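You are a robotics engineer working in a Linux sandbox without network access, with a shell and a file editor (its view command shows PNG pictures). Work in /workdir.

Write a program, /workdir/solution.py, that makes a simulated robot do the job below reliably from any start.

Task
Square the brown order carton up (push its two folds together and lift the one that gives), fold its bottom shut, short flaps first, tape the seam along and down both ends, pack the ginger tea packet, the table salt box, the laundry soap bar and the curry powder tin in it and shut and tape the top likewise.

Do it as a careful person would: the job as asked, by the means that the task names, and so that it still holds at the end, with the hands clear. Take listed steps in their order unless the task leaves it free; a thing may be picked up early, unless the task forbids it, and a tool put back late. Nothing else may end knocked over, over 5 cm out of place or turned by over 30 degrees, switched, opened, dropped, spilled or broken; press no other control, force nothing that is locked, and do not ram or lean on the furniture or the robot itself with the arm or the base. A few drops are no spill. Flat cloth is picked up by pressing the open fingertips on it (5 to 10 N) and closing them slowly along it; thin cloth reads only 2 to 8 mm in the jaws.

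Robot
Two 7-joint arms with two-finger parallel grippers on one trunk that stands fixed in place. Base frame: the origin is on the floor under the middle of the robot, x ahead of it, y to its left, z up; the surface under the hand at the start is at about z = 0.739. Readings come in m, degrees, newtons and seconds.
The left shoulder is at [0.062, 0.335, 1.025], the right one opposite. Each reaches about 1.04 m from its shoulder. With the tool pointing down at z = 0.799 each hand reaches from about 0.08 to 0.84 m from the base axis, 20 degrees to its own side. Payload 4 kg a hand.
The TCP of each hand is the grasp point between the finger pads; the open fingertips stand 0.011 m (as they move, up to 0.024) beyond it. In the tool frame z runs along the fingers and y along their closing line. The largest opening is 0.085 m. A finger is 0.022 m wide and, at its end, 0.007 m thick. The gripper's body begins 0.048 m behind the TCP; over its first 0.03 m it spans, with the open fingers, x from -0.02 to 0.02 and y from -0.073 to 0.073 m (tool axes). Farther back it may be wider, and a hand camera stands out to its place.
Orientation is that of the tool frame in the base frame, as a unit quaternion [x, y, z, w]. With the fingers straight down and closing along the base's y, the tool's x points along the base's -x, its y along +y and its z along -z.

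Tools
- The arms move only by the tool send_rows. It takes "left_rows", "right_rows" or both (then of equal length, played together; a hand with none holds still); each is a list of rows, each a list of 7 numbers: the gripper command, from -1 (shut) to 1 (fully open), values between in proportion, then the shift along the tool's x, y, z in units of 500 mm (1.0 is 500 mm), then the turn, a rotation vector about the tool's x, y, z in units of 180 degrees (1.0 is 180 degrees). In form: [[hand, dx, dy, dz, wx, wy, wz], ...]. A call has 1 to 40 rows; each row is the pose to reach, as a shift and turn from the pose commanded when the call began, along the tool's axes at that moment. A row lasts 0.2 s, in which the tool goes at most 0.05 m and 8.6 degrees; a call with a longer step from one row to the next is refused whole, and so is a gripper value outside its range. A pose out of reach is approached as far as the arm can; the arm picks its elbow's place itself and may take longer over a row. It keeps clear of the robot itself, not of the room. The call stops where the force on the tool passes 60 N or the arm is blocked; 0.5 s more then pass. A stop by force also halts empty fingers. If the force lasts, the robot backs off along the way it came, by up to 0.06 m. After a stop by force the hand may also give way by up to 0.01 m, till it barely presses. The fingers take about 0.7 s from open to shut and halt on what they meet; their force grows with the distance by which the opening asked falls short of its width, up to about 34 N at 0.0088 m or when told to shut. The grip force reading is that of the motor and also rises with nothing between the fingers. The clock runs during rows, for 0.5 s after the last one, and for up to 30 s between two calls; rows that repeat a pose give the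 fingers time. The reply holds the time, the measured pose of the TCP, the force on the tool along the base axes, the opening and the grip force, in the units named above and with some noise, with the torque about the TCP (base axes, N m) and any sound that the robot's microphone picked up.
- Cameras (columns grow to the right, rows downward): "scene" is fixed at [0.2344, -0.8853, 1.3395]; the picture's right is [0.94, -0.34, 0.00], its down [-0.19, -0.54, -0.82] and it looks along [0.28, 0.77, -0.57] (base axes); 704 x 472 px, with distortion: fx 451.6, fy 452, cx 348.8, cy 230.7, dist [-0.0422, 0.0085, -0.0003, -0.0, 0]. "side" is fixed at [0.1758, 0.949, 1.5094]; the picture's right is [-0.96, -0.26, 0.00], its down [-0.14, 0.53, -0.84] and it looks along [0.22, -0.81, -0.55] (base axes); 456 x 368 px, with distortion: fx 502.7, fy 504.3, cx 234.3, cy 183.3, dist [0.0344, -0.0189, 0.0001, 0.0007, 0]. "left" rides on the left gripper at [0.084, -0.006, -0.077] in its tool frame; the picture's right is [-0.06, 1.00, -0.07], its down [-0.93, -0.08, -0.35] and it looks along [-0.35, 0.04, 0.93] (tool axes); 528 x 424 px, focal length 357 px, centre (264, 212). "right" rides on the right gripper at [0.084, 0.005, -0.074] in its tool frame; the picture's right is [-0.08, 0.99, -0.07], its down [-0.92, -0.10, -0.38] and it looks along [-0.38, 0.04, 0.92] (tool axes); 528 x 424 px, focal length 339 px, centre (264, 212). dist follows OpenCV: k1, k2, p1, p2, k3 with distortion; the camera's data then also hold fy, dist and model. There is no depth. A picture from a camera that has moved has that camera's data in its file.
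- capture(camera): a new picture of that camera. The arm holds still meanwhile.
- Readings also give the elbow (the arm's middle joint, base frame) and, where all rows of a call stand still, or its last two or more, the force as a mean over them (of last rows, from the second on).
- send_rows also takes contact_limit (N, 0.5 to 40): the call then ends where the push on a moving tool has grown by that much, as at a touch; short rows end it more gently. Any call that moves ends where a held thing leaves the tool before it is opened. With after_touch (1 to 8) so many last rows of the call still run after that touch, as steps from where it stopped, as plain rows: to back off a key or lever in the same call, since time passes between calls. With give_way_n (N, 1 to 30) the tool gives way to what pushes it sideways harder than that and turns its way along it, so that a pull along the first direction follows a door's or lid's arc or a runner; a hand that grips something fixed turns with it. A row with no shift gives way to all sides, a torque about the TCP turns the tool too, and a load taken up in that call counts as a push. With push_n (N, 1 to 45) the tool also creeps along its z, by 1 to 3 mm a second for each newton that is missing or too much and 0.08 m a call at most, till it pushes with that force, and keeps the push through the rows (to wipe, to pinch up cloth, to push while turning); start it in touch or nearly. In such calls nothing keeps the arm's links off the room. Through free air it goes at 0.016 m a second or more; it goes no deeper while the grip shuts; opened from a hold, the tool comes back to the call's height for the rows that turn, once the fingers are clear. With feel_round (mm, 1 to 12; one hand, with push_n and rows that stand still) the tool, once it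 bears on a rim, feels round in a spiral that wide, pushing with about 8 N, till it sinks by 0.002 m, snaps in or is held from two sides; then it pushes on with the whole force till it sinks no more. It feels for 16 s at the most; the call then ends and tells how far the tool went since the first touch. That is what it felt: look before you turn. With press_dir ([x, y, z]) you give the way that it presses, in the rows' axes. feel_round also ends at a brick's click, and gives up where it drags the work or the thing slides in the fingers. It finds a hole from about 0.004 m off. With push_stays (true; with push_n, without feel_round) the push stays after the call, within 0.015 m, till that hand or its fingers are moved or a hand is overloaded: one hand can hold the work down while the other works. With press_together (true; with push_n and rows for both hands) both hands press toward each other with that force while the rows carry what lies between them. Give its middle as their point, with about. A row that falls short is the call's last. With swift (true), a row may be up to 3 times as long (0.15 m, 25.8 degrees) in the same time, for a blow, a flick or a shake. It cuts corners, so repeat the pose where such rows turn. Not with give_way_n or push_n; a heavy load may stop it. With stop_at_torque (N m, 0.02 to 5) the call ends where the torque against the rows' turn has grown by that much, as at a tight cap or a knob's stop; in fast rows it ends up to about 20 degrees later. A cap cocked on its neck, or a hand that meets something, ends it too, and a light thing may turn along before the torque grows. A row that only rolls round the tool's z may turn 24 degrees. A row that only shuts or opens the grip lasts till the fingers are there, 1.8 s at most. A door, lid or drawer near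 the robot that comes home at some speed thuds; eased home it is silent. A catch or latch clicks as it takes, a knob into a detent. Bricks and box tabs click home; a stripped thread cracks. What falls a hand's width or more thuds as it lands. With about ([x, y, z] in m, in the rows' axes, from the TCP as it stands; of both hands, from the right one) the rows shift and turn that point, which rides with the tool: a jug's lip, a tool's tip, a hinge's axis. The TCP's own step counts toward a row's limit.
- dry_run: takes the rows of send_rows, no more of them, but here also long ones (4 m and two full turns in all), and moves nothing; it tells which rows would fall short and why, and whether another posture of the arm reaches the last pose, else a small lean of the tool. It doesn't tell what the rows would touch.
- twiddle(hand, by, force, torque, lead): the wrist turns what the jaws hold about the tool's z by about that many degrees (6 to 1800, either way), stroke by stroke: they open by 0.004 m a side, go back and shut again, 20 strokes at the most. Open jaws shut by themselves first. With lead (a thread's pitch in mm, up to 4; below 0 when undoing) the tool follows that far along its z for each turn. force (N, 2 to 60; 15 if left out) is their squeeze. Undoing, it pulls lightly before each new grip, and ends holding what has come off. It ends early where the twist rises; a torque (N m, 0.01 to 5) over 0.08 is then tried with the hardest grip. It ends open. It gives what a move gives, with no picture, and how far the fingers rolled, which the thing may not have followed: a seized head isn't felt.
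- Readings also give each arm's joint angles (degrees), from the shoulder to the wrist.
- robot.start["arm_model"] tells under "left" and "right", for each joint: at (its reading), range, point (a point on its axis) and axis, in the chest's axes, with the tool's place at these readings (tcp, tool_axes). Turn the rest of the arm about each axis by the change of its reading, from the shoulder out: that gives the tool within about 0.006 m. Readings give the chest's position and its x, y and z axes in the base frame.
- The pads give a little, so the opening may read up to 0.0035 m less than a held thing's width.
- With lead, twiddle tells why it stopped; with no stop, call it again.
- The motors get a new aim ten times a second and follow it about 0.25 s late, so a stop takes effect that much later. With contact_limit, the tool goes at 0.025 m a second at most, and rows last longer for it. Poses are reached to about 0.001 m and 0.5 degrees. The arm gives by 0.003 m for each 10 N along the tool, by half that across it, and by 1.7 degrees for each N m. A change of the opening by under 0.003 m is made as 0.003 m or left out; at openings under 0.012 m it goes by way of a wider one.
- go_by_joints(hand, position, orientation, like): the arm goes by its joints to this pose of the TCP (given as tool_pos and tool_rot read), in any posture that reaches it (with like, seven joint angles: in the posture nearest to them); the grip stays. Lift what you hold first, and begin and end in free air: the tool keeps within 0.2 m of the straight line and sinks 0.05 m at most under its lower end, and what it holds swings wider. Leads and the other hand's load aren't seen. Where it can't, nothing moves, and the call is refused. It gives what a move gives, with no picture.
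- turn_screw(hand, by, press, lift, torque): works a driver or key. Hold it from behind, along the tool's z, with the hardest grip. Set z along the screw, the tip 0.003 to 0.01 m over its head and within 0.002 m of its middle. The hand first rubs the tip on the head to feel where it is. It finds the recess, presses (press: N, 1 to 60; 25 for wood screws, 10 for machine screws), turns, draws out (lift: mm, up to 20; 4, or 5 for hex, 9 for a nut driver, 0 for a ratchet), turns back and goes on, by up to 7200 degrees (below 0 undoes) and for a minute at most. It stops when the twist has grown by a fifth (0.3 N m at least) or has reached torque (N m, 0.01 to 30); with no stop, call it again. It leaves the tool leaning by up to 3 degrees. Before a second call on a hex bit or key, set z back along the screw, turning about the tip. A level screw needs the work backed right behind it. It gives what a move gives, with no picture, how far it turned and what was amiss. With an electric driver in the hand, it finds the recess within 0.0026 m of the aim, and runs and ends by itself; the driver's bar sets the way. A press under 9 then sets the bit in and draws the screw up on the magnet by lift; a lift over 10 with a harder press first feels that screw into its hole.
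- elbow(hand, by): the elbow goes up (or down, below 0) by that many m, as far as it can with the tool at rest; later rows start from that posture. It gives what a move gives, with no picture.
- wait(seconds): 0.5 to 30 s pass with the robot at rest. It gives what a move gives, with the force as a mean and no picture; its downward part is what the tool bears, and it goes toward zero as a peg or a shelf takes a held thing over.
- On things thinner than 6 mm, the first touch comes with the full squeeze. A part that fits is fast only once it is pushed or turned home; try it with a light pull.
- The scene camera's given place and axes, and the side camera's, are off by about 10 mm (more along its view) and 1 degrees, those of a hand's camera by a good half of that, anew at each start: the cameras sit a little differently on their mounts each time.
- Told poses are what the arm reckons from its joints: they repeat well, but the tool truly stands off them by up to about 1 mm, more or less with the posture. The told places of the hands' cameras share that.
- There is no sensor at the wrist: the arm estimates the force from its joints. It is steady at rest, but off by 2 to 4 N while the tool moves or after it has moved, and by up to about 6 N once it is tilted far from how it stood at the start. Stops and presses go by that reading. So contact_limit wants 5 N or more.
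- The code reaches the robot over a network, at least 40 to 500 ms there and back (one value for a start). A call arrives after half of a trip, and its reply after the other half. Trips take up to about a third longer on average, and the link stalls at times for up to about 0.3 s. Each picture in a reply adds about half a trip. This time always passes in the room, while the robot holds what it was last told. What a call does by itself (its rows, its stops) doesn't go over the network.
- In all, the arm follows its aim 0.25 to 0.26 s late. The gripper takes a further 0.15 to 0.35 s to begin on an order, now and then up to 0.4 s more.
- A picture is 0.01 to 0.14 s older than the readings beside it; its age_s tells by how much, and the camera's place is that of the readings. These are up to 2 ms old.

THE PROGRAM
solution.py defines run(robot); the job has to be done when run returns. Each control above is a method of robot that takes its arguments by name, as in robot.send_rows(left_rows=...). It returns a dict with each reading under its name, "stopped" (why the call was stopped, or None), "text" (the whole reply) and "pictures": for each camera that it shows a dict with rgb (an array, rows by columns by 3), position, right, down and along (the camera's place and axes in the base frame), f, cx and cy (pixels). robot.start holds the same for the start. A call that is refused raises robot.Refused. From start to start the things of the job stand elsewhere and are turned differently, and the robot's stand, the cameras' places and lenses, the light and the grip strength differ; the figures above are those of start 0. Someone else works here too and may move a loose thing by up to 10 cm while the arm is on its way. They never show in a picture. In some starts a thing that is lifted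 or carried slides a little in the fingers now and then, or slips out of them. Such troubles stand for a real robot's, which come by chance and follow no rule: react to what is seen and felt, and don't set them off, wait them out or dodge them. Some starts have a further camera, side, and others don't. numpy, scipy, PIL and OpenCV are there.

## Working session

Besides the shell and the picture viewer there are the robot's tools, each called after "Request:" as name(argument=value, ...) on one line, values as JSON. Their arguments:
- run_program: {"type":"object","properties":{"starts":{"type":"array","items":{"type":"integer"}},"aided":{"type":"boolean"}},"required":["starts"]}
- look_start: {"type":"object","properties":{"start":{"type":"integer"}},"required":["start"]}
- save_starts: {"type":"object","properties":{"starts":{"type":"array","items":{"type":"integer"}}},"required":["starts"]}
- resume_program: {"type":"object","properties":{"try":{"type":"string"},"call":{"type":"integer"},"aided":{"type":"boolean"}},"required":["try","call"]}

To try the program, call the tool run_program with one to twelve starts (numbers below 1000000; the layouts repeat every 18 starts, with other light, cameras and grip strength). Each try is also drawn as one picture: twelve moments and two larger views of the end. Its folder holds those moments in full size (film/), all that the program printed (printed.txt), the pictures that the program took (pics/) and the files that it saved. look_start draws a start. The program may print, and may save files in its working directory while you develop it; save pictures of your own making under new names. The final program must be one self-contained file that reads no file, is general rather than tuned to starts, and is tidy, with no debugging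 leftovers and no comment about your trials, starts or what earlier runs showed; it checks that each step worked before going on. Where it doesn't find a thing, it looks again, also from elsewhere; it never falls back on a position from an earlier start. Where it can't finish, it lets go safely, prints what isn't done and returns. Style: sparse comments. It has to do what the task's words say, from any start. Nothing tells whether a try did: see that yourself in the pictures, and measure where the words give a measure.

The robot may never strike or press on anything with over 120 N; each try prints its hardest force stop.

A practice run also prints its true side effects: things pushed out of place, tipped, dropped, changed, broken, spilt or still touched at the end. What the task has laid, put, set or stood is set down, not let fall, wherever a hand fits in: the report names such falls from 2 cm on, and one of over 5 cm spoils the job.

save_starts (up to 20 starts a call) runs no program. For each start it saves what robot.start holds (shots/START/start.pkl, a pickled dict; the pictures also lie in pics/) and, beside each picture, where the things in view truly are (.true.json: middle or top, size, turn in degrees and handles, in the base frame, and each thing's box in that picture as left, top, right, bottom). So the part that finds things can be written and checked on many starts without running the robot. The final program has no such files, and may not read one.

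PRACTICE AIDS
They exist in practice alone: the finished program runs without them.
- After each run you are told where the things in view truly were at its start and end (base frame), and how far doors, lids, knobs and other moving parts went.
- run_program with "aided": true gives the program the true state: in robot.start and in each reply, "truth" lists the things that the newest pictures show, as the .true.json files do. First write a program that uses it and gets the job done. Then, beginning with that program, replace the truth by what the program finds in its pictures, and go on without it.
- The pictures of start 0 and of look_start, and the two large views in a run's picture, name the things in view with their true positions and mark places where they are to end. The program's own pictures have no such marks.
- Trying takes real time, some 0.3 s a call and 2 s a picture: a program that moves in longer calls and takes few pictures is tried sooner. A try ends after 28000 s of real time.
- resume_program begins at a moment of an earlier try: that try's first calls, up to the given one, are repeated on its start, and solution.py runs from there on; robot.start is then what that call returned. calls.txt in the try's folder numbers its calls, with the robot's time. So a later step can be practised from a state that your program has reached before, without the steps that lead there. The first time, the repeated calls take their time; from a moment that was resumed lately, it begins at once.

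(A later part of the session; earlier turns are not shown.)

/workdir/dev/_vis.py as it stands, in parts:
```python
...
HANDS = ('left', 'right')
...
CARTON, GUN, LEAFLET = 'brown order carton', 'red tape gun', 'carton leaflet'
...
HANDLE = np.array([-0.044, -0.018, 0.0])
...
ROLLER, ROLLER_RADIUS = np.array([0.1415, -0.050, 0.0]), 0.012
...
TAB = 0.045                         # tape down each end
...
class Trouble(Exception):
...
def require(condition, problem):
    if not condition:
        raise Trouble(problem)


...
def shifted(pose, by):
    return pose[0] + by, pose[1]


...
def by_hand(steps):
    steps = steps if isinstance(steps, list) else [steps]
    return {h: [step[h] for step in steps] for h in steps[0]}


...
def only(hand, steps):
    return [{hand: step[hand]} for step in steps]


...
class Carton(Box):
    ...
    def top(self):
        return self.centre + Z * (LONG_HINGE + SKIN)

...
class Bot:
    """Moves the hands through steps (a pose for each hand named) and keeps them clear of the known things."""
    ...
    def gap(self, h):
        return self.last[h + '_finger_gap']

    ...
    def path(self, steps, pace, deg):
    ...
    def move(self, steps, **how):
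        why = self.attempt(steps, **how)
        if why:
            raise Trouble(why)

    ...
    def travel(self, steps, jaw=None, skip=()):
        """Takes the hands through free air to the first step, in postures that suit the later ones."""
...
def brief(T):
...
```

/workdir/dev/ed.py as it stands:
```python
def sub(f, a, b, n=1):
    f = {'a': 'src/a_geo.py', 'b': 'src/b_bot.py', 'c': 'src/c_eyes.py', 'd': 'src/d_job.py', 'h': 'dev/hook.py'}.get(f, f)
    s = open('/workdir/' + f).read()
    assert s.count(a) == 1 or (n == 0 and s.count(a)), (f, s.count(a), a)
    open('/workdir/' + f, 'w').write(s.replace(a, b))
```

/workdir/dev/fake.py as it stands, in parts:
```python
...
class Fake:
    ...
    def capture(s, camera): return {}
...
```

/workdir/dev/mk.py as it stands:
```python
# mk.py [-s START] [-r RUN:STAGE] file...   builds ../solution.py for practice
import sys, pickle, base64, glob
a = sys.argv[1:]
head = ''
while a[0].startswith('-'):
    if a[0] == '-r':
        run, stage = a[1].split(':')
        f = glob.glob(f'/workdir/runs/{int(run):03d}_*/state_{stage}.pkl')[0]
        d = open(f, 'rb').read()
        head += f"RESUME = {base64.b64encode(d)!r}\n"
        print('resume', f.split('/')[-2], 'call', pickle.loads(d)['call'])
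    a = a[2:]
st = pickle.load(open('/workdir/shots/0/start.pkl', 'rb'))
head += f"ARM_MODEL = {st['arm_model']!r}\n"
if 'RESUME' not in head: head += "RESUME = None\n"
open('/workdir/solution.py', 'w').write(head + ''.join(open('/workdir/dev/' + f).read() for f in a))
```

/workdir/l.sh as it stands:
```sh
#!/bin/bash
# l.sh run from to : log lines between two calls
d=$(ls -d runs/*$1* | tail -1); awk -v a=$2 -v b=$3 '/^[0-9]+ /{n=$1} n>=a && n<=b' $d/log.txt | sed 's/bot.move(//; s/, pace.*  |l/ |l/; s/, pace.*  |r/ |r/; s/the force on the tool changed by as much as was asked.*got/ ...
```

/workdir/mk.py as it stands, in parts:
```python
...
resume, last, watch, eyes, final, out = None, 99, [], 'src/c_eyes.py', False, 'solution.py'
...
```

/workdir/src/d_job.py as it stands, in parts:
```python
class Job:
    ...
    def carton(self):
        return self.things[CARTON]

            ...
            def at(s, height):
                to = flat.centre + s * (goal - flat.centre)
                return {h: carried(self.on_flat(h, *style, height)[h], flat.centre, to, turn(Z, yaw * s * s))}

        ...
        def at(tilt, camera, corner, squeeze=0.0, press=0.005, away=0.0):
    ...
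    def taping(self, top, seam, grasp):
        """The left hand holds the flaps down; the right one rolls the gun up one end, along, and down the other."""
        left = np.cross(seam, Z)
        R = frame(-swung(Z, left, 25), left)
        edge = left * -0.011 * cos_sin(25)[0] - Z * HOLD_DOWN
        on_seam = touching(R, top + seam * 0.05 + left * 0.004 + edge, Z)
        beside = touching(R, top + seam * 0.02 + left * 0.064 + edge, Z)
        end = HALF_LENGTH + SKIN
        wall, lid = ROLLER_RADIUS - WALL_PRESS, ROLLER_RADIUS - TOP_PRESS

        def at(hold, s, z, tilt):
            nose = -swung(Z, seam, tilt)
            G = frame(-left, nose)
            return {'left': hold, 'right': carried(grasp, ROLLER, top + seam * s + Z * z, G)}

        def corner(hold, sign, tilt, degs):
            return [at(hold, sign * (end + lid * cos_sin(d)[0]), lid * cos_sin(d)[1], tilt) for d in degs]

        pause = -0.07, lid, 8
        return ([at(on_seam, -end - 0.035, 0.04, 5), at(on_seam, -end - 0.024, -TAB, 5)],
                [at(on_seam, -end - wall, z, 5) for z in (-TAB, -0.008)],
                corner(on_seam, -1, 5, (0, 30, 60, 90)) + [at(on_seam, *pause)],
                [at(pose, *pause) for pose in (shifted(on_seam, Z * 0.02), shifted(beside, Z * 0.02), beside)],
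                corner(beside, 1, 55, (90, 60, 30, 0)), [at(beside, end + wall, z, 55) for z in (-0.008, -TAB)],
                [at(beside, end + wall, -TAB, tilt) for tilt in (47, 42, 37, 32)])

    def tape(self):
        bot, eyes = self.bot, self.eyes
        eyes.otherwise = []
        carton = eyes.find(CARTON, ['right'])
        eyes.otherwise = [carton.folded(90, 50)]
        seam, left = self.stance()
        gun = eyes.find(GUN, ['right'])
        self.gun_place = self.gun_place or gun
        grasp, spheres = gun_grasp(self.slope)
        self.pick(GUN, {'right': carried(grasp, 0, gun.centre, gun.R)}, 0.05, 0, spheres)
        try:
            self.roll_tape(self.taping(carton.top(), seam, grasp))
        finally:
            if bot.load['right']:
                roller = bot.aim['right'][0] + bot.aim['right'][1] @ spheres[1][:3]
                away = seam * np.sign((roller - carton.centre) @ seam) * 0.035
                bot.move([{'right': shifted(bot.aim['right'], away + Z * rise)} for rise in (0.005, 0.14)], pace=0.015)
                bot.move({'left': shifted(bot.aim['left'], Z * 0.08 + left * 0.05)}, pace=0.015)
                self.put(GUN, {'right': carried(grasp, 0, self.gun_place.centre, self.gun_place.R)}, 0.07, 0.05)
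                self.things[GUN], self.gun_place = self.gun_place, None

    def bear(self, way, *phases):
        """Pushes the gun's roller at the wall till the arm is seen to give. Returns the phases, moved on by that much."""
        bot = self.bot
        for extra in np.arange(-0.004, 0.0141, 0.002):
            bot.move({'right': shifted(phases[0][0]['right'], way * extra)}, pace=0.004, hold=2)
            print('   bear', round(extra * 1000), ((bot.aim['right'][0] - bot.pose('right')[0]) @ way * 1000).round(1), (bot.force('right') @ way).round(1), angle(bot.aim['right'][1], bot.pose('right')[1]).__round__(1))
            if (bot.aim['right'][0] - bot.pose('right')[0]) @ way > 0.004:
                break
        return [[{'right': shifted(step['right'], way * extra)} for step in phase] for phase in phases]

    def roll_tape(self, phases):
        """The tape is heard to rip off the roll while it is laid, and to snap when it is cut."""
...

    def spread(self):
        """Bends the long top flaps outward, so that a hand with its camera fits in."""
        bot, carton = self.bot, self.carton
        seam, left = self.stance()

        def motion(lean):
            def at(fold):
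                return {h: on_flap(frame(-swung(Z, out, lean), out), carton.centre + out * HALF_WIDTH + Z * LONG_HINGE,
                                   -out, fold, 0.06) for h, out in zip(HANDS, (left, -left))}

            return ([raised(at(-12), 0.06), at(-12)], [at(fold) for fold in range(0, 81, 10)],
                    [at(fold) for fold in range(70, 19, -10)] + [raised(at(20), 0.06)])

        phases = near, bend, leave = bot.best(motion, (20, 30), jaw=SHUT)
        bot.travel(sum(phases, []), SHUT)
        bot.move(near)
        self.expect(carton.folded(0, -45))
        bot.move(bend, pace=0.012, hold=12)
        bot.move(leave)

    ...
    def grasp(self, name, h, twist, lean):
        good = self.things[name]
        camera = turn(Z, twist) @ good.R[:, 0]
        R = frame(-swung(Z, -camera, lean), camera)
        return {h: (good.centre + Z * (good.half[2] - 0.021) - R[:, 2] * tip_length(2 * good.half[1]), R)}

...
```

```bash
cd /workdir && python3 dev/sum.py; grep -E "calibrated|bear " runs/045*/log.txt | cut -c1-200;  grep -E "find .* (ginger|table s|laundry|curry|red tape)" runs/045*/log.txt | sed 's/  */ /g; s/ [sf][0-9]* / /g' | cut -c1-120; ./l.sh 045_ 190 250 | grep -v travel
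```

```text
## 045_start198 layout 0
[0] station [0.49 -0.14 0.758] 195 100 flat [0.457 -0.329 0.744] in the way 2
[6] 151 376s fold_long_flaps:folding, pace=0.012, hold |l F[-5 5 3] gap0 g20 d[-6 17 46] stopped in row 13 (right hand): the held thing left the tool; the commanded pose is now the measured one
[6] find 162 s67 f85 brown orde err [-4. 0.2 -1.2] dy-0.0 corner 89.7 folds [90. 90. 0. 0.] moved [-6. -12.] 4
[6] 174 431s bear:{'right': shifted(phases[|r F[8 4 0] gap22 g31 rip
[6] bear -4 1.0 -8.3 1.5
[6] bear -2 1.7 -8.8 1.7
[6] bear 0 1.8 -9.2 1.9
[6] bear 2 2.2 -9.7 2.1
[6] bear 4 2.4 -9.7 2.3
[6] bear 6 1.9 -9.1 2.2
[6] bear 8 2.4 -9.2 2.2
[6] bear 10 2.1 -9.1 2.4
[6] bear 12 2.1 -8.9 2.4
[6] bear 14 2.6 -9.0 2.4
[6] Setback: the tape does not stick
[6] find 208 s79 s69 f62 f58 s90 s85 f75 f76 brown orde err [-1.2 -0.2 -1.2] dy0.1 corner 87.5 folds [90. 90. 0. 0.] moved [-203. -70.] 18
[6] 215 548s fold_long_flaps:folding, pace=0.012, hold |r F[-1 -2 43] gap0 g21 d[1 -2 11]
[6] bear -4 0.6 -7.7 1.3
[6] 231 587s bear:{'right': shifted(phases[|r F[9 1 -1] gap22 g30 rip
[6] bear -2 0.7 -9.1 1.6
[6] bear 0 1.3 -9.8 1.7
[6] bear 2 1.4 -11.1 1.9
[6] bear 4 1.3 -11.6 2.2
[6] bear 6 1.8 -11.3 2.2
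[6] bear 8 1.4 -11.2 2.1
[6] bear 10 1.9 -11.1 2.1
[6] bear 12 1.6 -11.1 2.1
[6] bear 14 1.8 -10.4 2.1
[6] Setback: the right hand fell short
[6] !! way park 718335 rS6045q6=123@18/25,r16-order-65@0/25
[6] 248 628s withdraw:travel |r F[0 -1 2] gap85 g0 q[-59 37 -86 45 5 118 -48] snap
[6] FAILED bot.travel({h: pose for h, pose in poses.items() if not within(pose, self.bot.aim[h], 0.01)}, WIDE)
[6] ~~~~~~~~~~~~~~~^^^^^^^^^^^^^^^^^^^^^^^^^^^^^^^^^^^^^^^^^^^^^^^^^^^^^^^^^^^^^^^^^^^^^^^^^^^^^^^^^^^^^^^^^
[6] if self.attempt(way, pace=0.048, deg=8.4, jaw=jaw) or self.joints(h)[5] < 0:
[6] ~~~~~~~~~~~~^^^^^^^^^^^^^^^^^^^^^^^^^^^^^^^^^^^
[6] return _attempt(self, steps, **k)
[6] why = self.send(fine[:40], **options)
[6] raise Trouble(f'the {h} hand lost what it held')
[6] <run_path>.Trouble: the right hand lost what it held
   felt -2.4 0.9 -0.1 tape rrr S rrr r r time 628s
   calibrated 0.74 [-1.6, -2.9, 6.1, 0.02, 0.11, 0.61] [0.8, -3.2, 3.9, 0.11, -0.13, -0.56]  err [-0.5  1.1  1.4] dy-0.5 corner tint [ 0.    0.05  0.07 -0.01]
   bear -4 1.0 -8.3 1.5
   bear -2 1.7 -8.8 1.7
   bear 0 1.8 -9.2 1.9
   bear 2 2.2 -9.7 2.1
   bear 4 2.4 -9.7 2.3
   bear 6 1.9 -9.1 2.2
   bear 8 2.4 -9.2 2.2
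   bear 10 2.1 -9.1 2.4
   bear 12 2.1 -8.9 2.4
   bear 14 2.6 -9.0 2.4
   bear -4 0.6 -7.7 1.3
   bear -2 0.7 -9.1 1.6
   bear 0 1.3 -9.8 1.7
   bear 2 1.4 -11.1 1.9
   bear 4 1.3 -11.6 2.2
   bear 6 1.8 -11.3 2.2
   bear 8 1.4 -11.2 2.1
   bear 10 1.9 -11.1 2.1
   bear 12 1.6 -11.1 2.1
   bear 14 1.8 -10.4 2.1
 find 38 s79 red tape g err [-0.6 1.4 -1.4] dy-0.0 None
 find 42 s86 s81 f20 ginger tea err [-0.4 -0.3 -1.4] dy-0.2 None
 find 44 s93 s85 f23 table salt err [-0.5 0.1 -1.4] dy-0.2 None
 find 47 s92 s79 f24 laundry so err [-0.8 0. -1.4] dy0.1 None
 find 49 s97 curry powd err [-0.3 0.6 -1.4] dy-12.0 None
 find 55 s75 f95 f77 ginger tea err [-0.3 -0.5 -1.4] dy-0.2 moved [ 0. -0.] 0
 find 69 s77 f100 f51 laundry so err [-1. -0.1 -1.4] dy0.2 moved [-0. -0.] 0
 find 165 f100 red tape g at [ 0.466 -0.605 0.767] y53 moved [ 0. -0.] 0
 find 222 f100 red tape g at [ 0.471 -0.598 0.767] y53 moved [5. 7.] 0
190 477s tape:{'left': shifted(bot.aim[|l F[-2 0 -1] gap0 g25 
193 487s put:bot.attempt(raised(place, -0.001), |r F[-1 -1 4] gap22 g31 d[1 -1 3] 
194 489s put:bot.grip(**{h: opening}) |r F[-2 0 1] gap50 g0 d[1 -1 3] 
195 490s put:raised(place, height), pa |r F[0 -1 0] gap50 g0 
Setback: the tape does not stick
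196 492s withdraw:bot.attempt({h: (p + (Z - R[:, 2]) |r F[-1 1 1] gap50 g0 
 find 208 s79 s69 f62 f58 s90 s85 f75 f76  err [-1.2 -0.2 -1.2] dy0.1 corner 87.5 folds [90. 90. 0. 0.] | fbf:89 bbf:87 lbf:90 rbf:90 rw:88 [0.295, -0.146, 0.865] y174.0 t90 moved [-203. -70.] 18
 best fold_long_flaps motion [(15, ('left', 25, 1))] 
210 526s fold_long_flaps:near) |l F[-1 0 2] gap0 g16 
211 532s fold_long_flaps:folding |l F[-5 2 15] gap0 g21 d[-2 -3 11] 
212 534s fold_long_flaps:{'right': shifted(bot.aim |r F[4 -2 1] gap85 g0 
 best fold_long_flaps motion [(251, ('right', 35, 1))] rS251q4=139@12/13
214 542s fold_long_flaps:near) |r F[2 -2 1] gap0 g23 
215 548s fold_long_flaps:folding |r F[-1 -2 43] gap0 g21 d[1 -2 11] 
216 552s fold_long_flaps:[{'left': shifted(bot.aim |l F[-2 4 15] gap0 g20 d[-2 0 11] 
217 554s fold_long_flaps:{'right': shifted(bot.aim |r F[2 -1 2] gap0 g23 
 !! way view 341 rS173q6=101@20/21
 find 220 s78 f60  err [0.7 3. -1.2] dy-2.2 corner 89.0 folds [90. 90. 0. 0.] | rbf:90 fbf:90 bbf:90 rw:88 lbf:90 btf:4 [0.295, -0.149, 0.865] y174.0 t90 moved [1. 0.] 2
 find 222 s79 f100 red tape g at [0.471 -0.598 0.767] y53 moved [5. 7.] 0
 confirm 224 red tape g f84/0
225 573s pick:take |r F[-2 0 1] gap50 g0 
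226 575s pick:bot.grip(**{h: squeeze}) |r F[-2 -1 2] gap22 g31 d[0 -1 2] 
227 577s pick:raised(take, 0.07) |r F[-1 -2 -3] gap22 g31 
229 584s roll_tape:only('right', near) |r F[5 1 0] gap22 g31 
230 586s bear:{'right': shifted(phases[|r F[8 1 0] gap22 g31 
 bear -4 0.6 -7.7 1.3
231 587s bear:{'right': shifted(phases[|r F[9 1 -1] gap22 g30 rip
 bear -2 0.7 -9.1 1.6
232 588s bear:{'right': shifted(phases[|r F[10 0 -1] gap22 g30 
 bear 0 1.3 -9.8 1.7
233 589s bear:{'right': shifted(phases[|r F[11 0 -1] gap22 g31 
 bear 2 1.4 -11.1 1.9
234 590s bear:{'right': shifted(phases[|r F[12 -1 0] gap22 g31 
 bear 4 1.3 -11.6 2.2
235 592s bear:{'right': shifted(phases[|r F[11 0 0] gap22 g30 d[2 -1 0] 
 bear 6 1.8 -11.3 2.2
236 593s bear:{'right': shifted(phases[|r F[11 0 -1] gap23 g31 
 bear 8 1.4 -11.2 2.1
237 594s bear:{'right': shifted(phases[|r F[11 0 -1] gap23 g31 d[2 -1 -1] 
 bear 10 1.9 -11.1 2.1
238 595s bear:{'right': shifted(phases[|r F[11 -1 0] gap23 g30 d[1 -1 -1] 
 bear 12 1.6 -11.1 2.1
239 596s bear:{'right': shifted(phases[|r F[10 -1 0] gap23 g31 d[2 -1 -1] 
 bear 14 1.8 -10.4 2.1
240 604s roll_tape:lay(only('right', up + start), 3) |r F[12 -2 3] gap26 g31 d[2 0 1] rip, rip, rip
241 607s roll_tape:swap |l F[0 -1 21] gap0 g21 d[4 -3 15] |r F[9 0 0] gap22 g31 rip
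242 615s roll_tape:lay(along, 6) |l F[2 -4 18] gap0 g21 d[5 -4 14] |r F[7 -1 3] gap31 g31 d[15 -3 3] rip
243 616s roll_tape:lay(along, 6) |l F[2 -3 14] gap0 g21 d[5 -3 11] |r F[4 0 4] gap29 g31 d[166 -25 31] 
244 617s tape:[{'right': shifted(bot.ai |r F[4 0 5] gap29 g32 d[33 -6 -139] 
Setback: the right hand fell short
245 619s withdraw:bot.attempt({h: (p + (Z - R[:, 2]) |l F[-2 0 -1] gap0 g16 d[-5 2 -9] 
 !! way park 718335 rS6045q6=123@18/25,r16-order-65@0/25
 ~~~~~~~~~~~~~~~^^^^^^^^^^^^^^^^^^^^^^^^^^^^^^^^^^^^^^^^^^^^^^^^^^^^^^^^^^^^^^^^^^^^^^^^^^^^^^^^^^^^^^^^^
 if self.attempt(way, pace=0.048, deg=8.4, jaw=jaw) or self.joints(h)[5] < 0:
 ~~~~~~~~~~~~^^^^^^^^^^^^^^^^^^^^^^^^^^^^^^^^^^^
 File "solution.py", line 1526, in attempt
 return _attempt(self, steps, **k)
 File "solution.py", line 381, in attempt
 why = self.send(fine[:40], **options)
 File "solution.py", line 363, in send
 raise Trouble(f'the {h} hand lost what it held')
<run_path>.Trouble: the right hand lost what it held

249 shot lbf:90 bbf:90 [0.262, -0.144, 0.865] y166.0 t90
```

```bash
cd /workdir && ./l.sh 045_ 150 190 | grep -vE "travel|bear "; ls runs/045_start198/film
```

```text
150 373s fold_long_flaps:near) |l F[-3 3 2] gap0 g25 
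151 376s fold_long_flaps:folding |l F[-5 5 3] gap0 g20 d[-6 17 46] q[7 29 -32 106 -49 20 -93] stopped in row 13 (right hand): the held thing left the tool 
152 380s fold_long_flaps:folding |l F[-8 7 20] gap0 g21 d[-1 -3 11] |r F[3 -6 4] gap86 g0 d[2 -1 1] 
153 382s fold_long_flaps:{'right': shifted(bot.aim |r F[-1 -2 0] gap85 g0 d[-1 1 -2] 
 best fold_long_flaps motion [(0, ('right', 25, 1))] 
156 386s fold_long_flaps:near) |r F[1 -1 1] gap0 g22 
157 392s fold_long_flaps:folding |r F[-2 -6 22] gap0 g21 d[2 0 11] 
158 396s fold_long_flaps:[{'left': shifted(bot.aim |l F[-3 5 15] gap0 g21 d[1 -2 11] 
159 398s fold_long_flaps:{'right': shifted(bot.aim |r F[1 -1 2] gap0 g22 
 find 162 s67 f85  err [-4. 0.2 -1.2] dy-0.0 corner 89.7 folds [90. 90. 0. 0.] | rbf:90 fbf:90 bbf:87 rw:88 lbf:90 btf:3 [0.474, -0.077, 0.865] y-168.0 t90 moved [-6. -12.] 4
 find 165 s77 f100 red tape g at [0.466 -0.605 0.767] y53 moved [0. -0.] 0
 confirm 167 red tape g f87/1
168 417s pick:take |r F[-2 -1 2] gap50 g0 
169 418s pick:bot.grip(**{h: squeeze}) |r F[-2 -2 4] gap22 g31 d[1 -1 2] 
170 420s pick:raised(take, 0.07) |r F[0 -1 -6] gap22 g30 
173 429s roll_tape:only('right', near) |r F[4 1 -1] gap22 g31 
174 431s bear:{'right': shifted(phases[|r F[8 4 0] gap22 g31 rip
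175 432s bear:{'right': shifted(phases[|r F[8 4 -1] gap22 g31 d[2 -1 1] 
176 433s bear:{'right': shifted(phases[|r F[9 3 -1] gap22 g31 d[2 -1 1] 
177 435s bear:{'right': shifted(phases[|r F[9 3 -1] gap22 g30 d[2 -1 1] 
178 436s bear:{'right': shifted(phases[|r F[9 3 -1] gap22 g31 d[3 -1 1] 
179 437s bear:{'right': shifted(phases[|r F[9 3 -1] gap23 g31 d[2 -1 1] 
180 438s bear:{'right': shifted(phases[|r F[9 3 -2] gap23 g31 d[3 -1 1] 
181 439s bear:{'right': shifted(phases[|r F[9 2 -1] gap23 g31 d[2 -1 1] 
182 440s bear:{'right': shifted(phases[|r F[9 2 -1] gap23 g30 d[2 -1 1] 
183 441s bear:{'right': shifted(phases[|r F[9 2 -1] gap24 g31 d[3 -1 1] 
184 449s roll_tape:lay(only('right', up + start), 3) |r F[10 2 4] gap26 g31 d[2 0 3] rip, rip, rip
185 452s roll_tape:swap |l F[-1 1 5] gap0 g26 |r F[3 0 -1] gap22 g31 snap
186 461s roll_tape:lay(along, 6) |l F[-1 1 6] gap0 g26 |r F[4 1 0] gap22 g30 
187 469s roll_tape:lay(along, 6) |l F[-1 1 1] gap0 g25 |r F[4 3 0] gap22 g31 d[0 -2 -1] 
188 472s roll_tape:lay(along, 6) |l F[-1 1 1] gap0 g24 |r F[8 1 4] gap22 g30 d[3 -2 0] 
189 475s tape:[{'right': shifted(bot.ai |r F[4 1 -2] gap22 g31 
190 477s tape:{'left': shifted(bot.aim[|l F[-2 0 -1] gap0 g25 
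00_0s.png
01_24s.png
02_55s.png
03_85s.png
04_113s.png
05_146s.png
06_200s.png
07_251s.png
08_330s.png
09_412s.png
10_541s.png
11_628s.png
```

View /workdir/runs/045_start198/film.png

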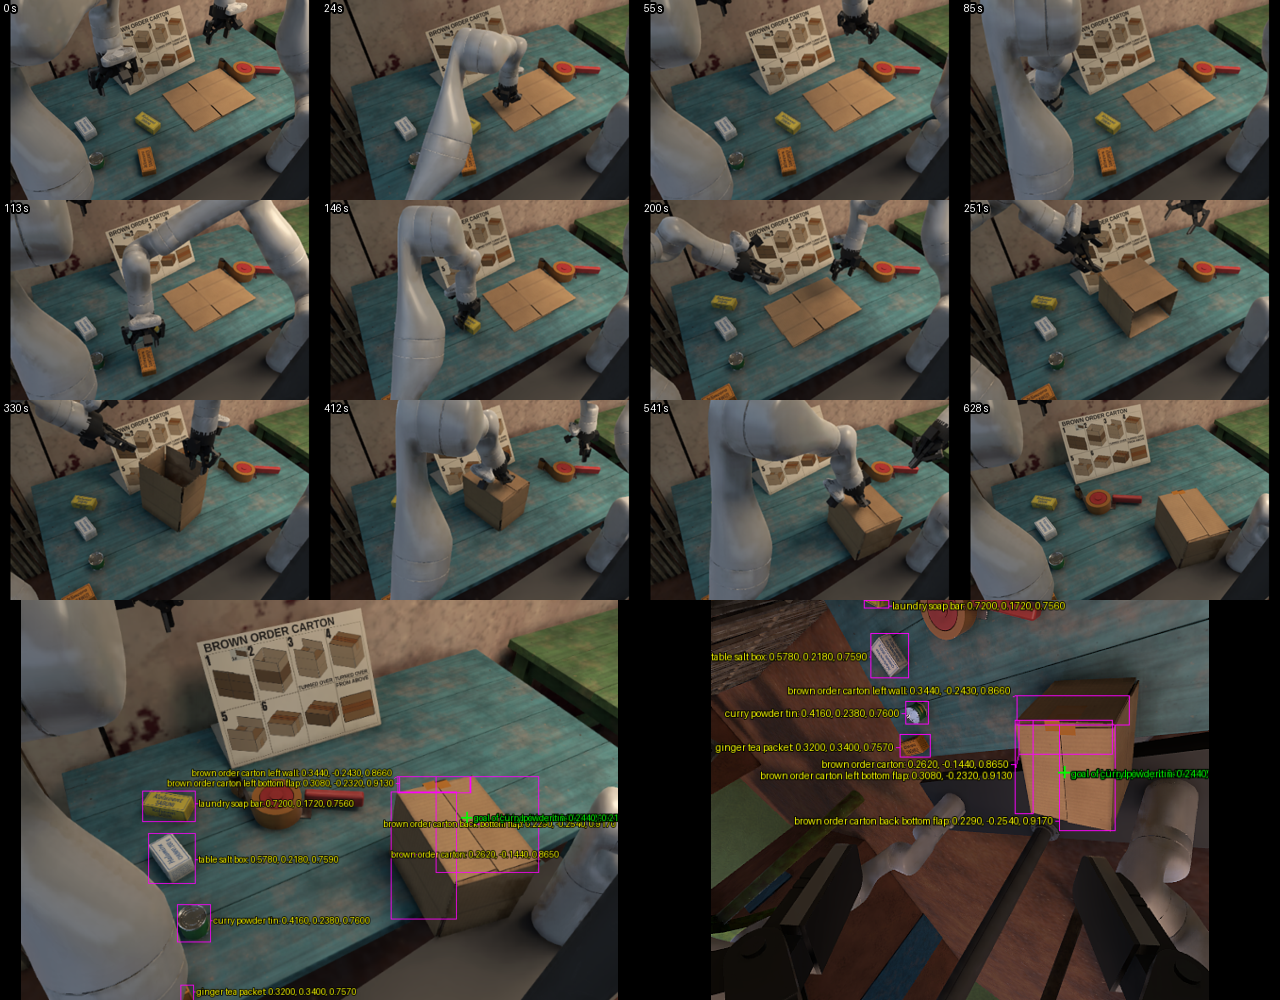

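```bash
cd /workdir && python3 - <<'EOF'
exec(open('dev/ed.py').read())
s=open('src/d_job.py').read()
a=s.index('    def bear(self'); b=s.index('    def spread(self')
s=s[:a]+'''    def roll_tape(self, top, seam, grasp):
        """The tape is heard to rip off the roll as it is laid, and to snap when it is cut."""
        bot = self.bot

        def lay(steps, rips):
            bot.heard = ''
            FINE(bot, steps, top, seam, grasp)
            require(bot.heard.count('rip') >= rips, 'the tape does not stick')

        def until(sound, poses):
            bot.heard = ''
            for pose in poses:
                bot.move({'right': pose}, pace=0.004, deg=3, hold=2)
                SAY(bot, top, seam, grasp)
                if sound in bot.heard:
                    return pose
            raise Trouble(f'no {sound} of the tape was heard')

        require(abs(bot.gap('right') - 0.022) < 0.005, f'the {GUN} sits askew in the fingers')
        phases = near, start, *_ = self.taping(top, seam, grasp)
        bot.travel(only('right', sum(phases, [])), skip=(GUN,))
        bot.move(only('right', near), pace=0.02, hold=2)
        on_wall = start[0]['right']
        stuck = until('rip', [shifted(on_wall, seam * s) for s in np.arange(-0.0095, 0.006, 0.0015)])
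        _, start, swap, along, down, cut = self.taping(top + stuck[0] - on_wall[0] + seam * 0.002, seam, grasp)
        lay(only('right', start), 2)
        bot.move(swap, pace=0.015, hold=2)
        lay(along, 5)
        lay(down, 1)
        until('snap', by_hand(cut)['right'])

'''+s[b:]
open('src/d_job.py','w').write(s)
sub('d','self.roll_tape(self.taping(carton.top(), seam, grasp))','self.roll_tape(carton.top(), seam, grasp)')
sub('d','''                [at(on_seam, -end - wall, z, 5) for z in (-TAB, -0.008)],
                corner(on_seam, -1, 5, (0, 30, 60, 90)) + [at(on_seam, *pause)],
''','''                [at(on_seam, -end - wall, z, 5) for z in (-TAB, -0.008)] + corner(on_seam, -1, 5, (0, 30, 60, 90))
                + [at(on_seam, *pause)],
''')
sub('d','''                corner(beside, 1, 55, (90, 60, 30, 0)), [at(beside, end + wall, z, 55) for z in (-0.008, -TAB)],
''','''                [at(beside, *mark) for mark in np.linspace(pause, (end, lid, 55), 8)] + corner(beside, 1, 55, (60, 30, 0)),
                [at(beside, end + wall, z, 55) for z in (-0.008, -TAB)],
''')
open('dev/x_fine.py','w').write('''
def SAY(bot, top, seam, grasp):
    def roller(pose):
        p = pose[0] + pose[1] @ grasp[1].T @ (ROLLER - HANDLE) - top
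        return np.array([p @ seam, p[2]]) * 1000
    a, m = roller(bot.aim['right']), roller(bot.pose('right'))
    print('   @', '%.0f,%.0f' % tuple(a), '%.1f,%.1f' % tuple(m - a), round(bot.gap('right') * 1e4) % 100, (bot.last.get('heard') or '').replace('rip', 'R'))
def FINE(bot, steps, top, seam, grasp):
    fine = bot.path(steps, 0.004, 3)
    k = 4 if len(fine) > 60 else 2
    for i in range(0, len(fine), k):
        bot.move(fine[i:i + k], hold=1)
        SAY(bot, top, seam, grasp)
''')
EOF
cat mk.py | head -40; ls runs/045*/state*; ./mk.py -r 45:6 -l 6 dev/x_fine.py
```

```text
#!/usr/bin/env python3
# mk.py [-r RUN[:START]:STAGE] [-l LAST] [-w cam,stage,...] [-v] [-f] [extra files]   (-v real vision, -f final)
import sys, base64, glob
a = sys.argv[1:]
resume, last, watch, eyes, final, out = None, 99, [], 'src/c_eyes.py', False, 'solution.py'
while a and a[0].startswith('-'):
    k = a.pop(0)
    if k == '-r':
        run, stage = a.pop(0).split(':')
        f = glob.glob(f'/workdir/runs/{int(run):03d}_*/**/state_{stage}_*.pkl', recursive=True)[0]
        resume = base64.b64encode(open(f, 'rb').read())
        print('resume', f)
    if k == '-l': last = int(a.pop(0))
    if k == '-w': watch = a.pop(0).split(',')
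    if k == '-s': eyes = 'dev/stub.py'
    if k == '-f': final, eyes = True, 'src/c_eyes.py'
    if k == '-o': out = a.pop(0)
s = ''.join(open('/workdir/' + f).read() for f in ['src/a_geo.py', 'src/b_bot.py', eyes, 'src/d_job.py'])
if not final:
    src = s.split('\n')
    s += f'\nRESUME = {resume!r}\nLAST = {last}\nWATCH = {watch!r}\nSOURCE = {src!r} + [""] * 999\n' + open('/workdir/dev/hook.py').read()
    s += ''.join(open('/workdir/' + f).read() for f in a)
open('/workdir/' + out, 'w').write(s)
runs/045_start198/state_0_0.pkl
runs/045_start198/state_1_53.pkl
runs/045_start198/state_2_82.pkl
runs/045_start198/state_3_91.pkl
runs/045_start198/state_4_115.pkl
runs/045_start198/state_5_128.pkl
runs/045_start198/state_6_140.pkl
resume /workdir/runs/045_start198/state_6_140.pkl
```

Request:
resume_program(try="045_start198", call=140, aided=true)

```text
start 198: the program ran to its end; ended at 456 s after 50 calls; force stops 0; side effects: none; picture: runs/046_start198/film.png
truly, at the start (base frame, m): brown order carton middle [0.46, -0.254, 0.74], turned -91.0 degrees; ginger tea packet middle [0.32, 0.086, 0.757], turned -19.0 degrees; brown order carton inside top [0.416, -0.253, 0.817], turned -91.0 degrees; table salt box middle [0.578, 0.218, 0.759], turned 7.0 degrees; laundry soap bar middle [0.47, -0.008, 0.756], turned -162.0 degrees; curry powder tin middle [0.416, 0.238, 0.76], turned 12.0 degrees; brown order carton back top flap middle [0.545, -0.407, 0.75], turned to 0.0 degrees (shut 90.0, open 0.0); brown order carton back wall middle [0.456, -0.404, 0.75], turned to 178.0 degrees (shut 90.0, open 0.0); brown order carton front top flap middle [0.549, -0.257, 0.74], turned to 0.0 degrees (shut 90.0, open 0.0); brown order carton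 back bottom flap middle [0.367, -0.402, 0.75], turned to 0.0 degrees (shut 90.0, open 0.0); brown order carton left top flap middle [0.546, -0.226, 0.747], turned to 0.0 degrees (shut 90.0, open 0.0); brown order carton left wall middle [0.461, -0.224, 0.747], turned to 2.0 degrees (shut 90.0, open 0.0); brown order carton front bottom flap middle [0.371, -0.252, 0.74], turned to 0.0 degrees (shut 90.0, open 0.0); red tape gun middle [0.467, -0.606, 0.768], turned 53.0 degrees; brown order carton left bottom flap middle [0.376, -0.222, 0.747], turned to 0.0 degrees (shut 90.0, open 0.0); carton leaflet middle [0.779, -0.226, 0.871], turned -85.0 degrees
truly, at the end (base frame, m): brown order carton middle [0.492, -0.126, 0.865], turned -165.0 degrees; ginger tea packet middle [0.32, 0.34, 0.757], turned -90.0 degrees; brown order carton inside top [0.513, -0.2, 0.91], turned -165.0 degrees; table salt box middle [0.578, 0.218, 0.759], turned 7.0 degrees; laundry soap bar middle [0.72, 0.172, 0.756], turned -135.0 degrees; curry powder tin middle [0.416, 0.238, 0.76], turned 12.0 degrees; brown order carton back bottom flap middle [0.527, -0.276, 0.954], turned to 0.0 degrees (shut 90.0, open 0.0); brown order carton back wall middle [0.527, -0.276, 0.865], turned to 92.5 degrees (shut 90.0, open 0.0); brown order carton right bottom flap middle [0.442, -0.221, 0.924], turned to 71.8 degrees (shut 90.0, open 0.0); brown order carton left bottom flap middle [0.575, -0.181, 0.913], turned to 87.7 degrees (shut 90.0, open 0.0)
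truly, parts that move: brown order carton back top flap turns from 90 (shut) to 0 (open) degrees: 0 at the start, -0.2 to 12.5 on the way, 1.6 at the end; brown order carton back wall turns from 90 (shut) to 0 (open) degrees: 178 at the start, 45.3 to 178 on the way, 92.5 at the end; brown order carton front top flap turns from 90 (shut) to 0 (open) degrees: 0 at the start, -4.2 to 1.3 on the way, -3.8 at the end; brown order carton back bottom flap turns from 90 (shut) to 0 (open) degrees: 0 at the start, 0 to 0 on the way, 0 at the end; brown order carton left top flap turns from 90 (shut) to 0 (open) degrees: 0 at the start, -0.1 to 0 on the way, -0.1 at the end; brown order carton left wall turns from 90 (shut) to 0 (open) degrees: 2 at the start, 2 to 134.7 on the way, 87.5 at the end; brown order carton front bottom flap turns from 90 (shut) to 0 (open) degrees: 0 at the start, 0 to 46.2 on the way, 15.9 at the end; brown order carton left bottom flap turns from 90 (shut) to 0 (open) degrees: 0 at the start, -0.3 to 95.5 on the way, 87.7 at the end
reached 6 shut and tape the bottom setbacks 1
```

```bash
cd /workdir && f=$(ls -d runs/046*)/log.txt; grep -E "find|Setb" $f | cut -c1-150; grep " @ " $f | sed 's/   @ //' | tr '\n' '|'
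```

```text
Setback: the left flap does not lie down
   find 189 s65 s70 f52 f47 s56 s66 f40 f29 s30 s46 s58 s64 f37 f38 s14 s37 s15 s30 s38 s55 s68 f38 f36 s29 s17 s49 s37 s17 brown orde err [-19.3  60.
    self.eyes.find(CARTON)
  File "solution.py", line 1553, in find
    return _find(self, name, *a, **k)
  File "solution.py", line 771, in find
```

```bash
cd /workdir && ./l.sh 046_ 140 156 | cut -c1-220; echo; ./l.sh 045_ 139 150 | cut -c1-220; grep -h -A9 "fold_short_flaps:bot.move(near" runs/044*/log.txt | grep -E "fold_(short|long)" | grep -v travel | sed 's/bot.move(//; s/, pace.*  |l/ |l/; s/  */ /g; s/fold_//' | cut -c1-130 | head -16
```

```text
141 344s fold_short_flaps:travel |l F[-1 2 2] gap0 g24 q[48 40 -57 77 68 87 52] 
142 351s fold_short_flaps:travel |r F[-1 -1 1] gap85 g0 q[26 35 12 58 -7 87 -90] 
143 352s fold_short_flaps:near) |l F[0 2 0] gap0 g25 d[-2 0 -1] |r F[1 -2 1] gap85 g0 
144 356s fold_short_flaps:folding |l F[0 0 4] gap0 g24 d[0 0 2] |r F[4 1 4] gap86 g3 d[1 1 4] 
145 359s fold_short_flaps:bot.insist(folding[-1], hold=8) |l F[-1 1 5] gap0 g25 d[-1 -1 2] |r F[3 0 4] gap86 g2 d[1 1 3] 
146 361s fold_short_flaps:only('left', gone)) |l F[-1 2 0] gap0 g24 
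147 361s fold_short_flaps:bot.insist({'right': folding[-1][' |r F[2 0 4] gap86 g1 d[0 1 2] 
 best fold_long_flaps motion [(13, ('left', 45, 1))] 
148 370s fold_long_flaps:travel |l F[-3 2 0] gap0 g24 q[-23 12 -33 116 -51 45 -80] 
149 371s fold_long_flaps:travel |l F[-3 2 1] gap0 g25 q[-17 14 -37 114 -49 39 -87] 
150 372s fold_long_flaps:near) |l F[-3 1 2] gap0 g25 
151 378s fold_long_flaps:folding |l F[-10 12 48] gap0 g21 d[1 -2 29] 
152 380s fold_long_flaps:{'right': shifted(bot.aim |r F[0 -2 1] gap85 g0 
Setback: the left flap does not lie down
153 382s withdraw:bot.attempt({h: (p + (Z - R[:, 2]) |l F[-3 2 1] gap0 g25 
154 385s withdraw:travel |r F[0 -1 0] gap85 g0 q[-20 18 -10 54 6 87 -4] 
155 390s withdraw:travel |l F[-2 0 -2] gap85 g0 q[4 21 -25 50 11 90 -10] 
156 393s achieve:travel |l F[-4 2 2] gap85 g0 q[-28 31 -60 81 -21 65 72] 

141 344s fold_short_flaps:travel |l F[-1 2 0] gap0 g25 q[48 40 -57 77 68 88 52] 
142 352s fold_short_flaps:travel |r F[-1 -2 1] gap85 g0 q[26 36 12 58 -7 88 -90] 
143 353s fold_short_flaps:near) |l F[1 2 0] gap0 g25 |r F[-1 -1 1] gap85 g0 
144 357s fold_short_flaps:folding |l F[-4 1 7] gap0 g25 d[-2 -2 4] |r F[4 -1 9] gap88 g5 d[4 1 7] 
145 360s fold_short_flaps:bot.insist(folding[-1], hold=8) |l F[-4 0 7] gap0 g25 d[-3 -2 5] |r F[5 -1 3] gap85 g0 d[3 1 3] 
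146 361s fold_short_flaps:only('left', gone)) |l F[0 2 -1] gap0 g25 
147 362s fold_short_flaps:bot.insist({'right': folding[-1][' |r F[0 -2 2] gap86 g0 d[0 1 2] 
 best fold_long_flaps motion [(13, ('left', 45, 1))] 
148 371s fold_long_flaps:travel |l F[-3 1 2] gap0 g25 q[-24 12 -34 116 -51 46 -80] 
149 372s fold_long_flaps:travel |l F[-3 4 1] gap0 g25 q[-16 14 -36 114 -50 39 -86] 
150 373s fold_long_flaps:near) |l F[-3 3 2] gap0 g25 
196 490s short_flaps:near) |l F[-1 1 3] gap0 g34 |r F[0 1 2] gap85 g0 
197 494s short_flaps:folding |l F[-4 0 8] gap0 g34 d[-1 -3 4] |r F[ 4 4 11] gap87 g2 d[5 2 8] 
198 496s short_flaps:bot.insist(folding[-1], hold=8) |l F[-3 -2 7] gap0 g34 d[ 0 -2 4] |r F[4 2 2] gap85 g0 d[3 0 3] 
199 498s short_flaps:only('left', gone)) |l F[0 0 1] gap0 g34 
200 499s short_flaps:bot.insist({'right': folding[-1][' |r F[0 1 1] gap86 g0 d[ 0 -1 2] 
 best long_flaps motion [(1269, ('left', 35, 1))] lS1253q4=135@1/13
 !! way long_flaps 1457 lS1250q7=166@10/12
202 504s long_flaps:near) |l F[-2 1 1] gap0 g34 
203 510s long_flaps:folding |l F[-4 7 32] gap0 g32 d[-1 -2 16] 
380 1042s short_flaps:near) |l F[0 1 1] gap0 g32 |r F[-1 0 -1] gap85 g0 
381 1046s short_flaps:folding |l F[-2 -1 5] gap0 g32 d[ 0 -1 3] |r F[4 4 4] gap85 g0 d[4 2 4] 
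382 1049s short_flaps:bot.insist(folding[-1], hold=8) |l F[-3 -2 8] gap0 g33 d[-2 -2 4] |r F[5 3 3] gap85 g0 d[5 2 4] 
383 1051s short_flaps:only('left', gone)) |l F[0 0 0] gap0 g32 d[-1 0 2] 
384 1052s short_flaps:bot.insist({'right': folding[-1][' |r F[2 0 4] gap86 g0 d[2 0 3] 
 best long_flaps motion [(1828, ('left', 35, 1))] lS1762q4=143@1/13
 !! way long_flaps 323 lS188q4=137@8/10
```

```bash
cd /workdir && sed -n '138,152p' runs/046_start198/calls.txt | cut -c1-70; ls dev; W=250 ./l.sh 045_ 136 141 | grep find
```

```text
138 337.9 s send_rows
139 337.9 s capture
140 338.1 s capture
141 343.5 s send_rows
142 350.9 s send_rows
143 352.3 s send_rows
144 356.4 s send_rows
145 359.0 s send_rows
146 360.6 s send_rows
147 361.3 s send_rows
148 370.0 s send_rows
149 370.8 s send_rows
150 372.1 s send_rows
151 377.8 s send_rows
152 379.9 s send_rows
_sol.py
_vis.py
base.py
dbg.py
e1.py
e2.py
e3.py
e4.py
e5.py
e6.py
e7.py
e8.py
e9.py
ed.py
fake.py
gun0.py
hook.py
kin.py
lay.py
mk.py
mont.py
off.py
rect.py
stub.py
sum.py
sumfake.py
top.py
vis.py
x1.py
x2.py
x_fine.py
 find 140 s84 s63 f74 f71  err [1.7 -0.4 -1.2] dy0.5 corner 88.4 folds [1. 1. 0. 0.] | rw:90 [0.471, -0.065, 0.865] y-165.0 t90 moved [1. -0.] 1
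```

```bash
cd /workdir && cat > dev/x_step.py <<'EOF'

_move = Bot.move
def move(self, steps, **k):
    who = sys._getframe(1).f_code.co_name
    if who in ('fold_short_flaps', 'insist') or (who == 'fold_long_flaps' and isinstance(steps, list) and len(steps) > 5):
        steps = steps if isinstance(steps, list) else [steps]
        n = 2 if who != 'fold_long_flaps' else 4
        for i in range(0, len(steps), n):
            _move(self, steps[i:i + n], **{**k, 'hold': k.get('hold', 0) * (i + n >= len(steps))})
            lag = ' '.join(h[0] + str(((self.pose(h)[0] - self.aim[h][0]) * 1000).round().astype(int)) for h in HANDS)
            self.robot.capture(camera='side' if 'side' in self.robot.start['pictures'] else 'scene')
            print('   @', lag, brief(self.robot.T))
    else:
        _move(self, steps, **k)
Bot.move = move
EOF
./mk.py -r 45:6 -l 6 dev/x_fine.py dev/x_step.py
```

```text
resume /workdir/runs/045_start198/state_6_140.pkl
```

Request:
resume_program(try="045_start198", call=140, aided=true)

```text
start 198: the program ran to its end; ended at 688 s after 202 calls; force stops 0; side effects: order carton back top is still touched; order carton front top is still touched; picture: runs/047_start198/film.png
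truly, at the start (base frame, m): brown order carton middle [0.46, -0.254, 0.74], turned -91.0 degrees; ginger tea packet middle [0.32, 0.086, 0.757], turned -19.0 degrees; brown order carton inside top [0.416, -0.253, 0.817], turned -91.0 degrees; table salt box middle [0.578, 0.218, 0.759], turned 7.0 degrees; laundry soap bar middle [0.47, -0.008, 0.756], turned -162.0 degrees; curry powder tin middle [0.416, 0.238, 0.76], turned 12.0 degrees; brown order carton back top flap middle [0.545, -0.407, 0.75], turned to 0.0 degrees (shut 90.0, open 0.0); brown order carton back wall middle [0.456, -0.404, 0.75], turned to 178.0 degrees (shut 90.0, open 0.0); brown order carton front top flap middle [0.549, -0.257, 0.74], turned to 0.0 degrees (shut 90.0, open 0.0); brown order carton back bottom flap middle [0.367, -0.402, 0.75], turned to 0.0 degrees (shut 90.0, open 0.0); brown order carton left top flap middle [0.546, -0.226, 0.747], turned to 0.0 degrees (shut 90.0, open 0.0); brown order carton left wall middle [0.461, -0.224, 0.747], turned to 2.0 degrees (shut 90.0, open 0.0); brown order carton front bottom flap middle [0.371, -0.252, 0.74], turned to 0.0 degrees (shut 90.0, open 0.0); red tape gun middle [0.467, -0.606, 0.768], turned 53.0 degrees; brown order carton left bottom flap middle [0.376, -0.222, 0.747], turned to 0.0 degrees (shut 90.0, open 0.0); carton leaflet middle [0.779, -0.226, 0.871], turned -85.0 degrees
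truly, at the end (base frame, m): brown order carton middle [0.225, -0.139, 0.866], turned 180.0 degrees; ginger tea packet middle [0.32, 0.34, 0.757], turned -90.0 degrees; brown order carton inside top [0.225, -0.215, 0.91], turned 180.0 degrees; table salt box middle [0.578, 0.218, 0.759], turned 7.0 degrees; laundry soap bar middle [0.72, 0.172, 0.756], turned -135.0 degrees; curry powder tin middle [0.416, 0.238, 0.76], turned 12.0 degrees
truly, parts that move: brown order carton back top flap turns from 90 (shut) to 0 (open) degrees: 0 at the start, 0 to 4.5 on the way, 0.4 at the end; brown order carton back wall turns from 90 (shut) to 0 (open) degrees: 178 at the start, 90.5 to 178 on the way, 92 at the end; brown order carton front top flap turns from 90 (shut) to 0 (open) degrees: 0 at the start, -1.8 to 1.6 on the way, 1.3 at the end; brown order carton back bottom flap turns from 90 (shut) to 0 (open) degrees: 0 at the start, -3.2 to 90.3 on the way, 90.3 at the end; brown order carton left top flap turns from 90 (shut) to 0 (open) degrees: 0 at the start, -0.1 to 0 on the way, -0.1 at the end; brown order carton left wall turns from 90 (shut) to 0 (open) degrees: 2 at the start, 2 to 89.5 on the way, 88 at the end; brown order carton front bottom flap turns from 90 (shut) to 0 (open) degrees: 0 at the start, -3.1 to 90.3 on the way, 90.3 at the end; brown order carton left bottom flap turns from 90 (shut) to 0 (open) degrees: 0 at the start, -0.2 to 98.6 on the way, 90 at the end
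reached 6 shut and tape the bottom setbacks 2
```

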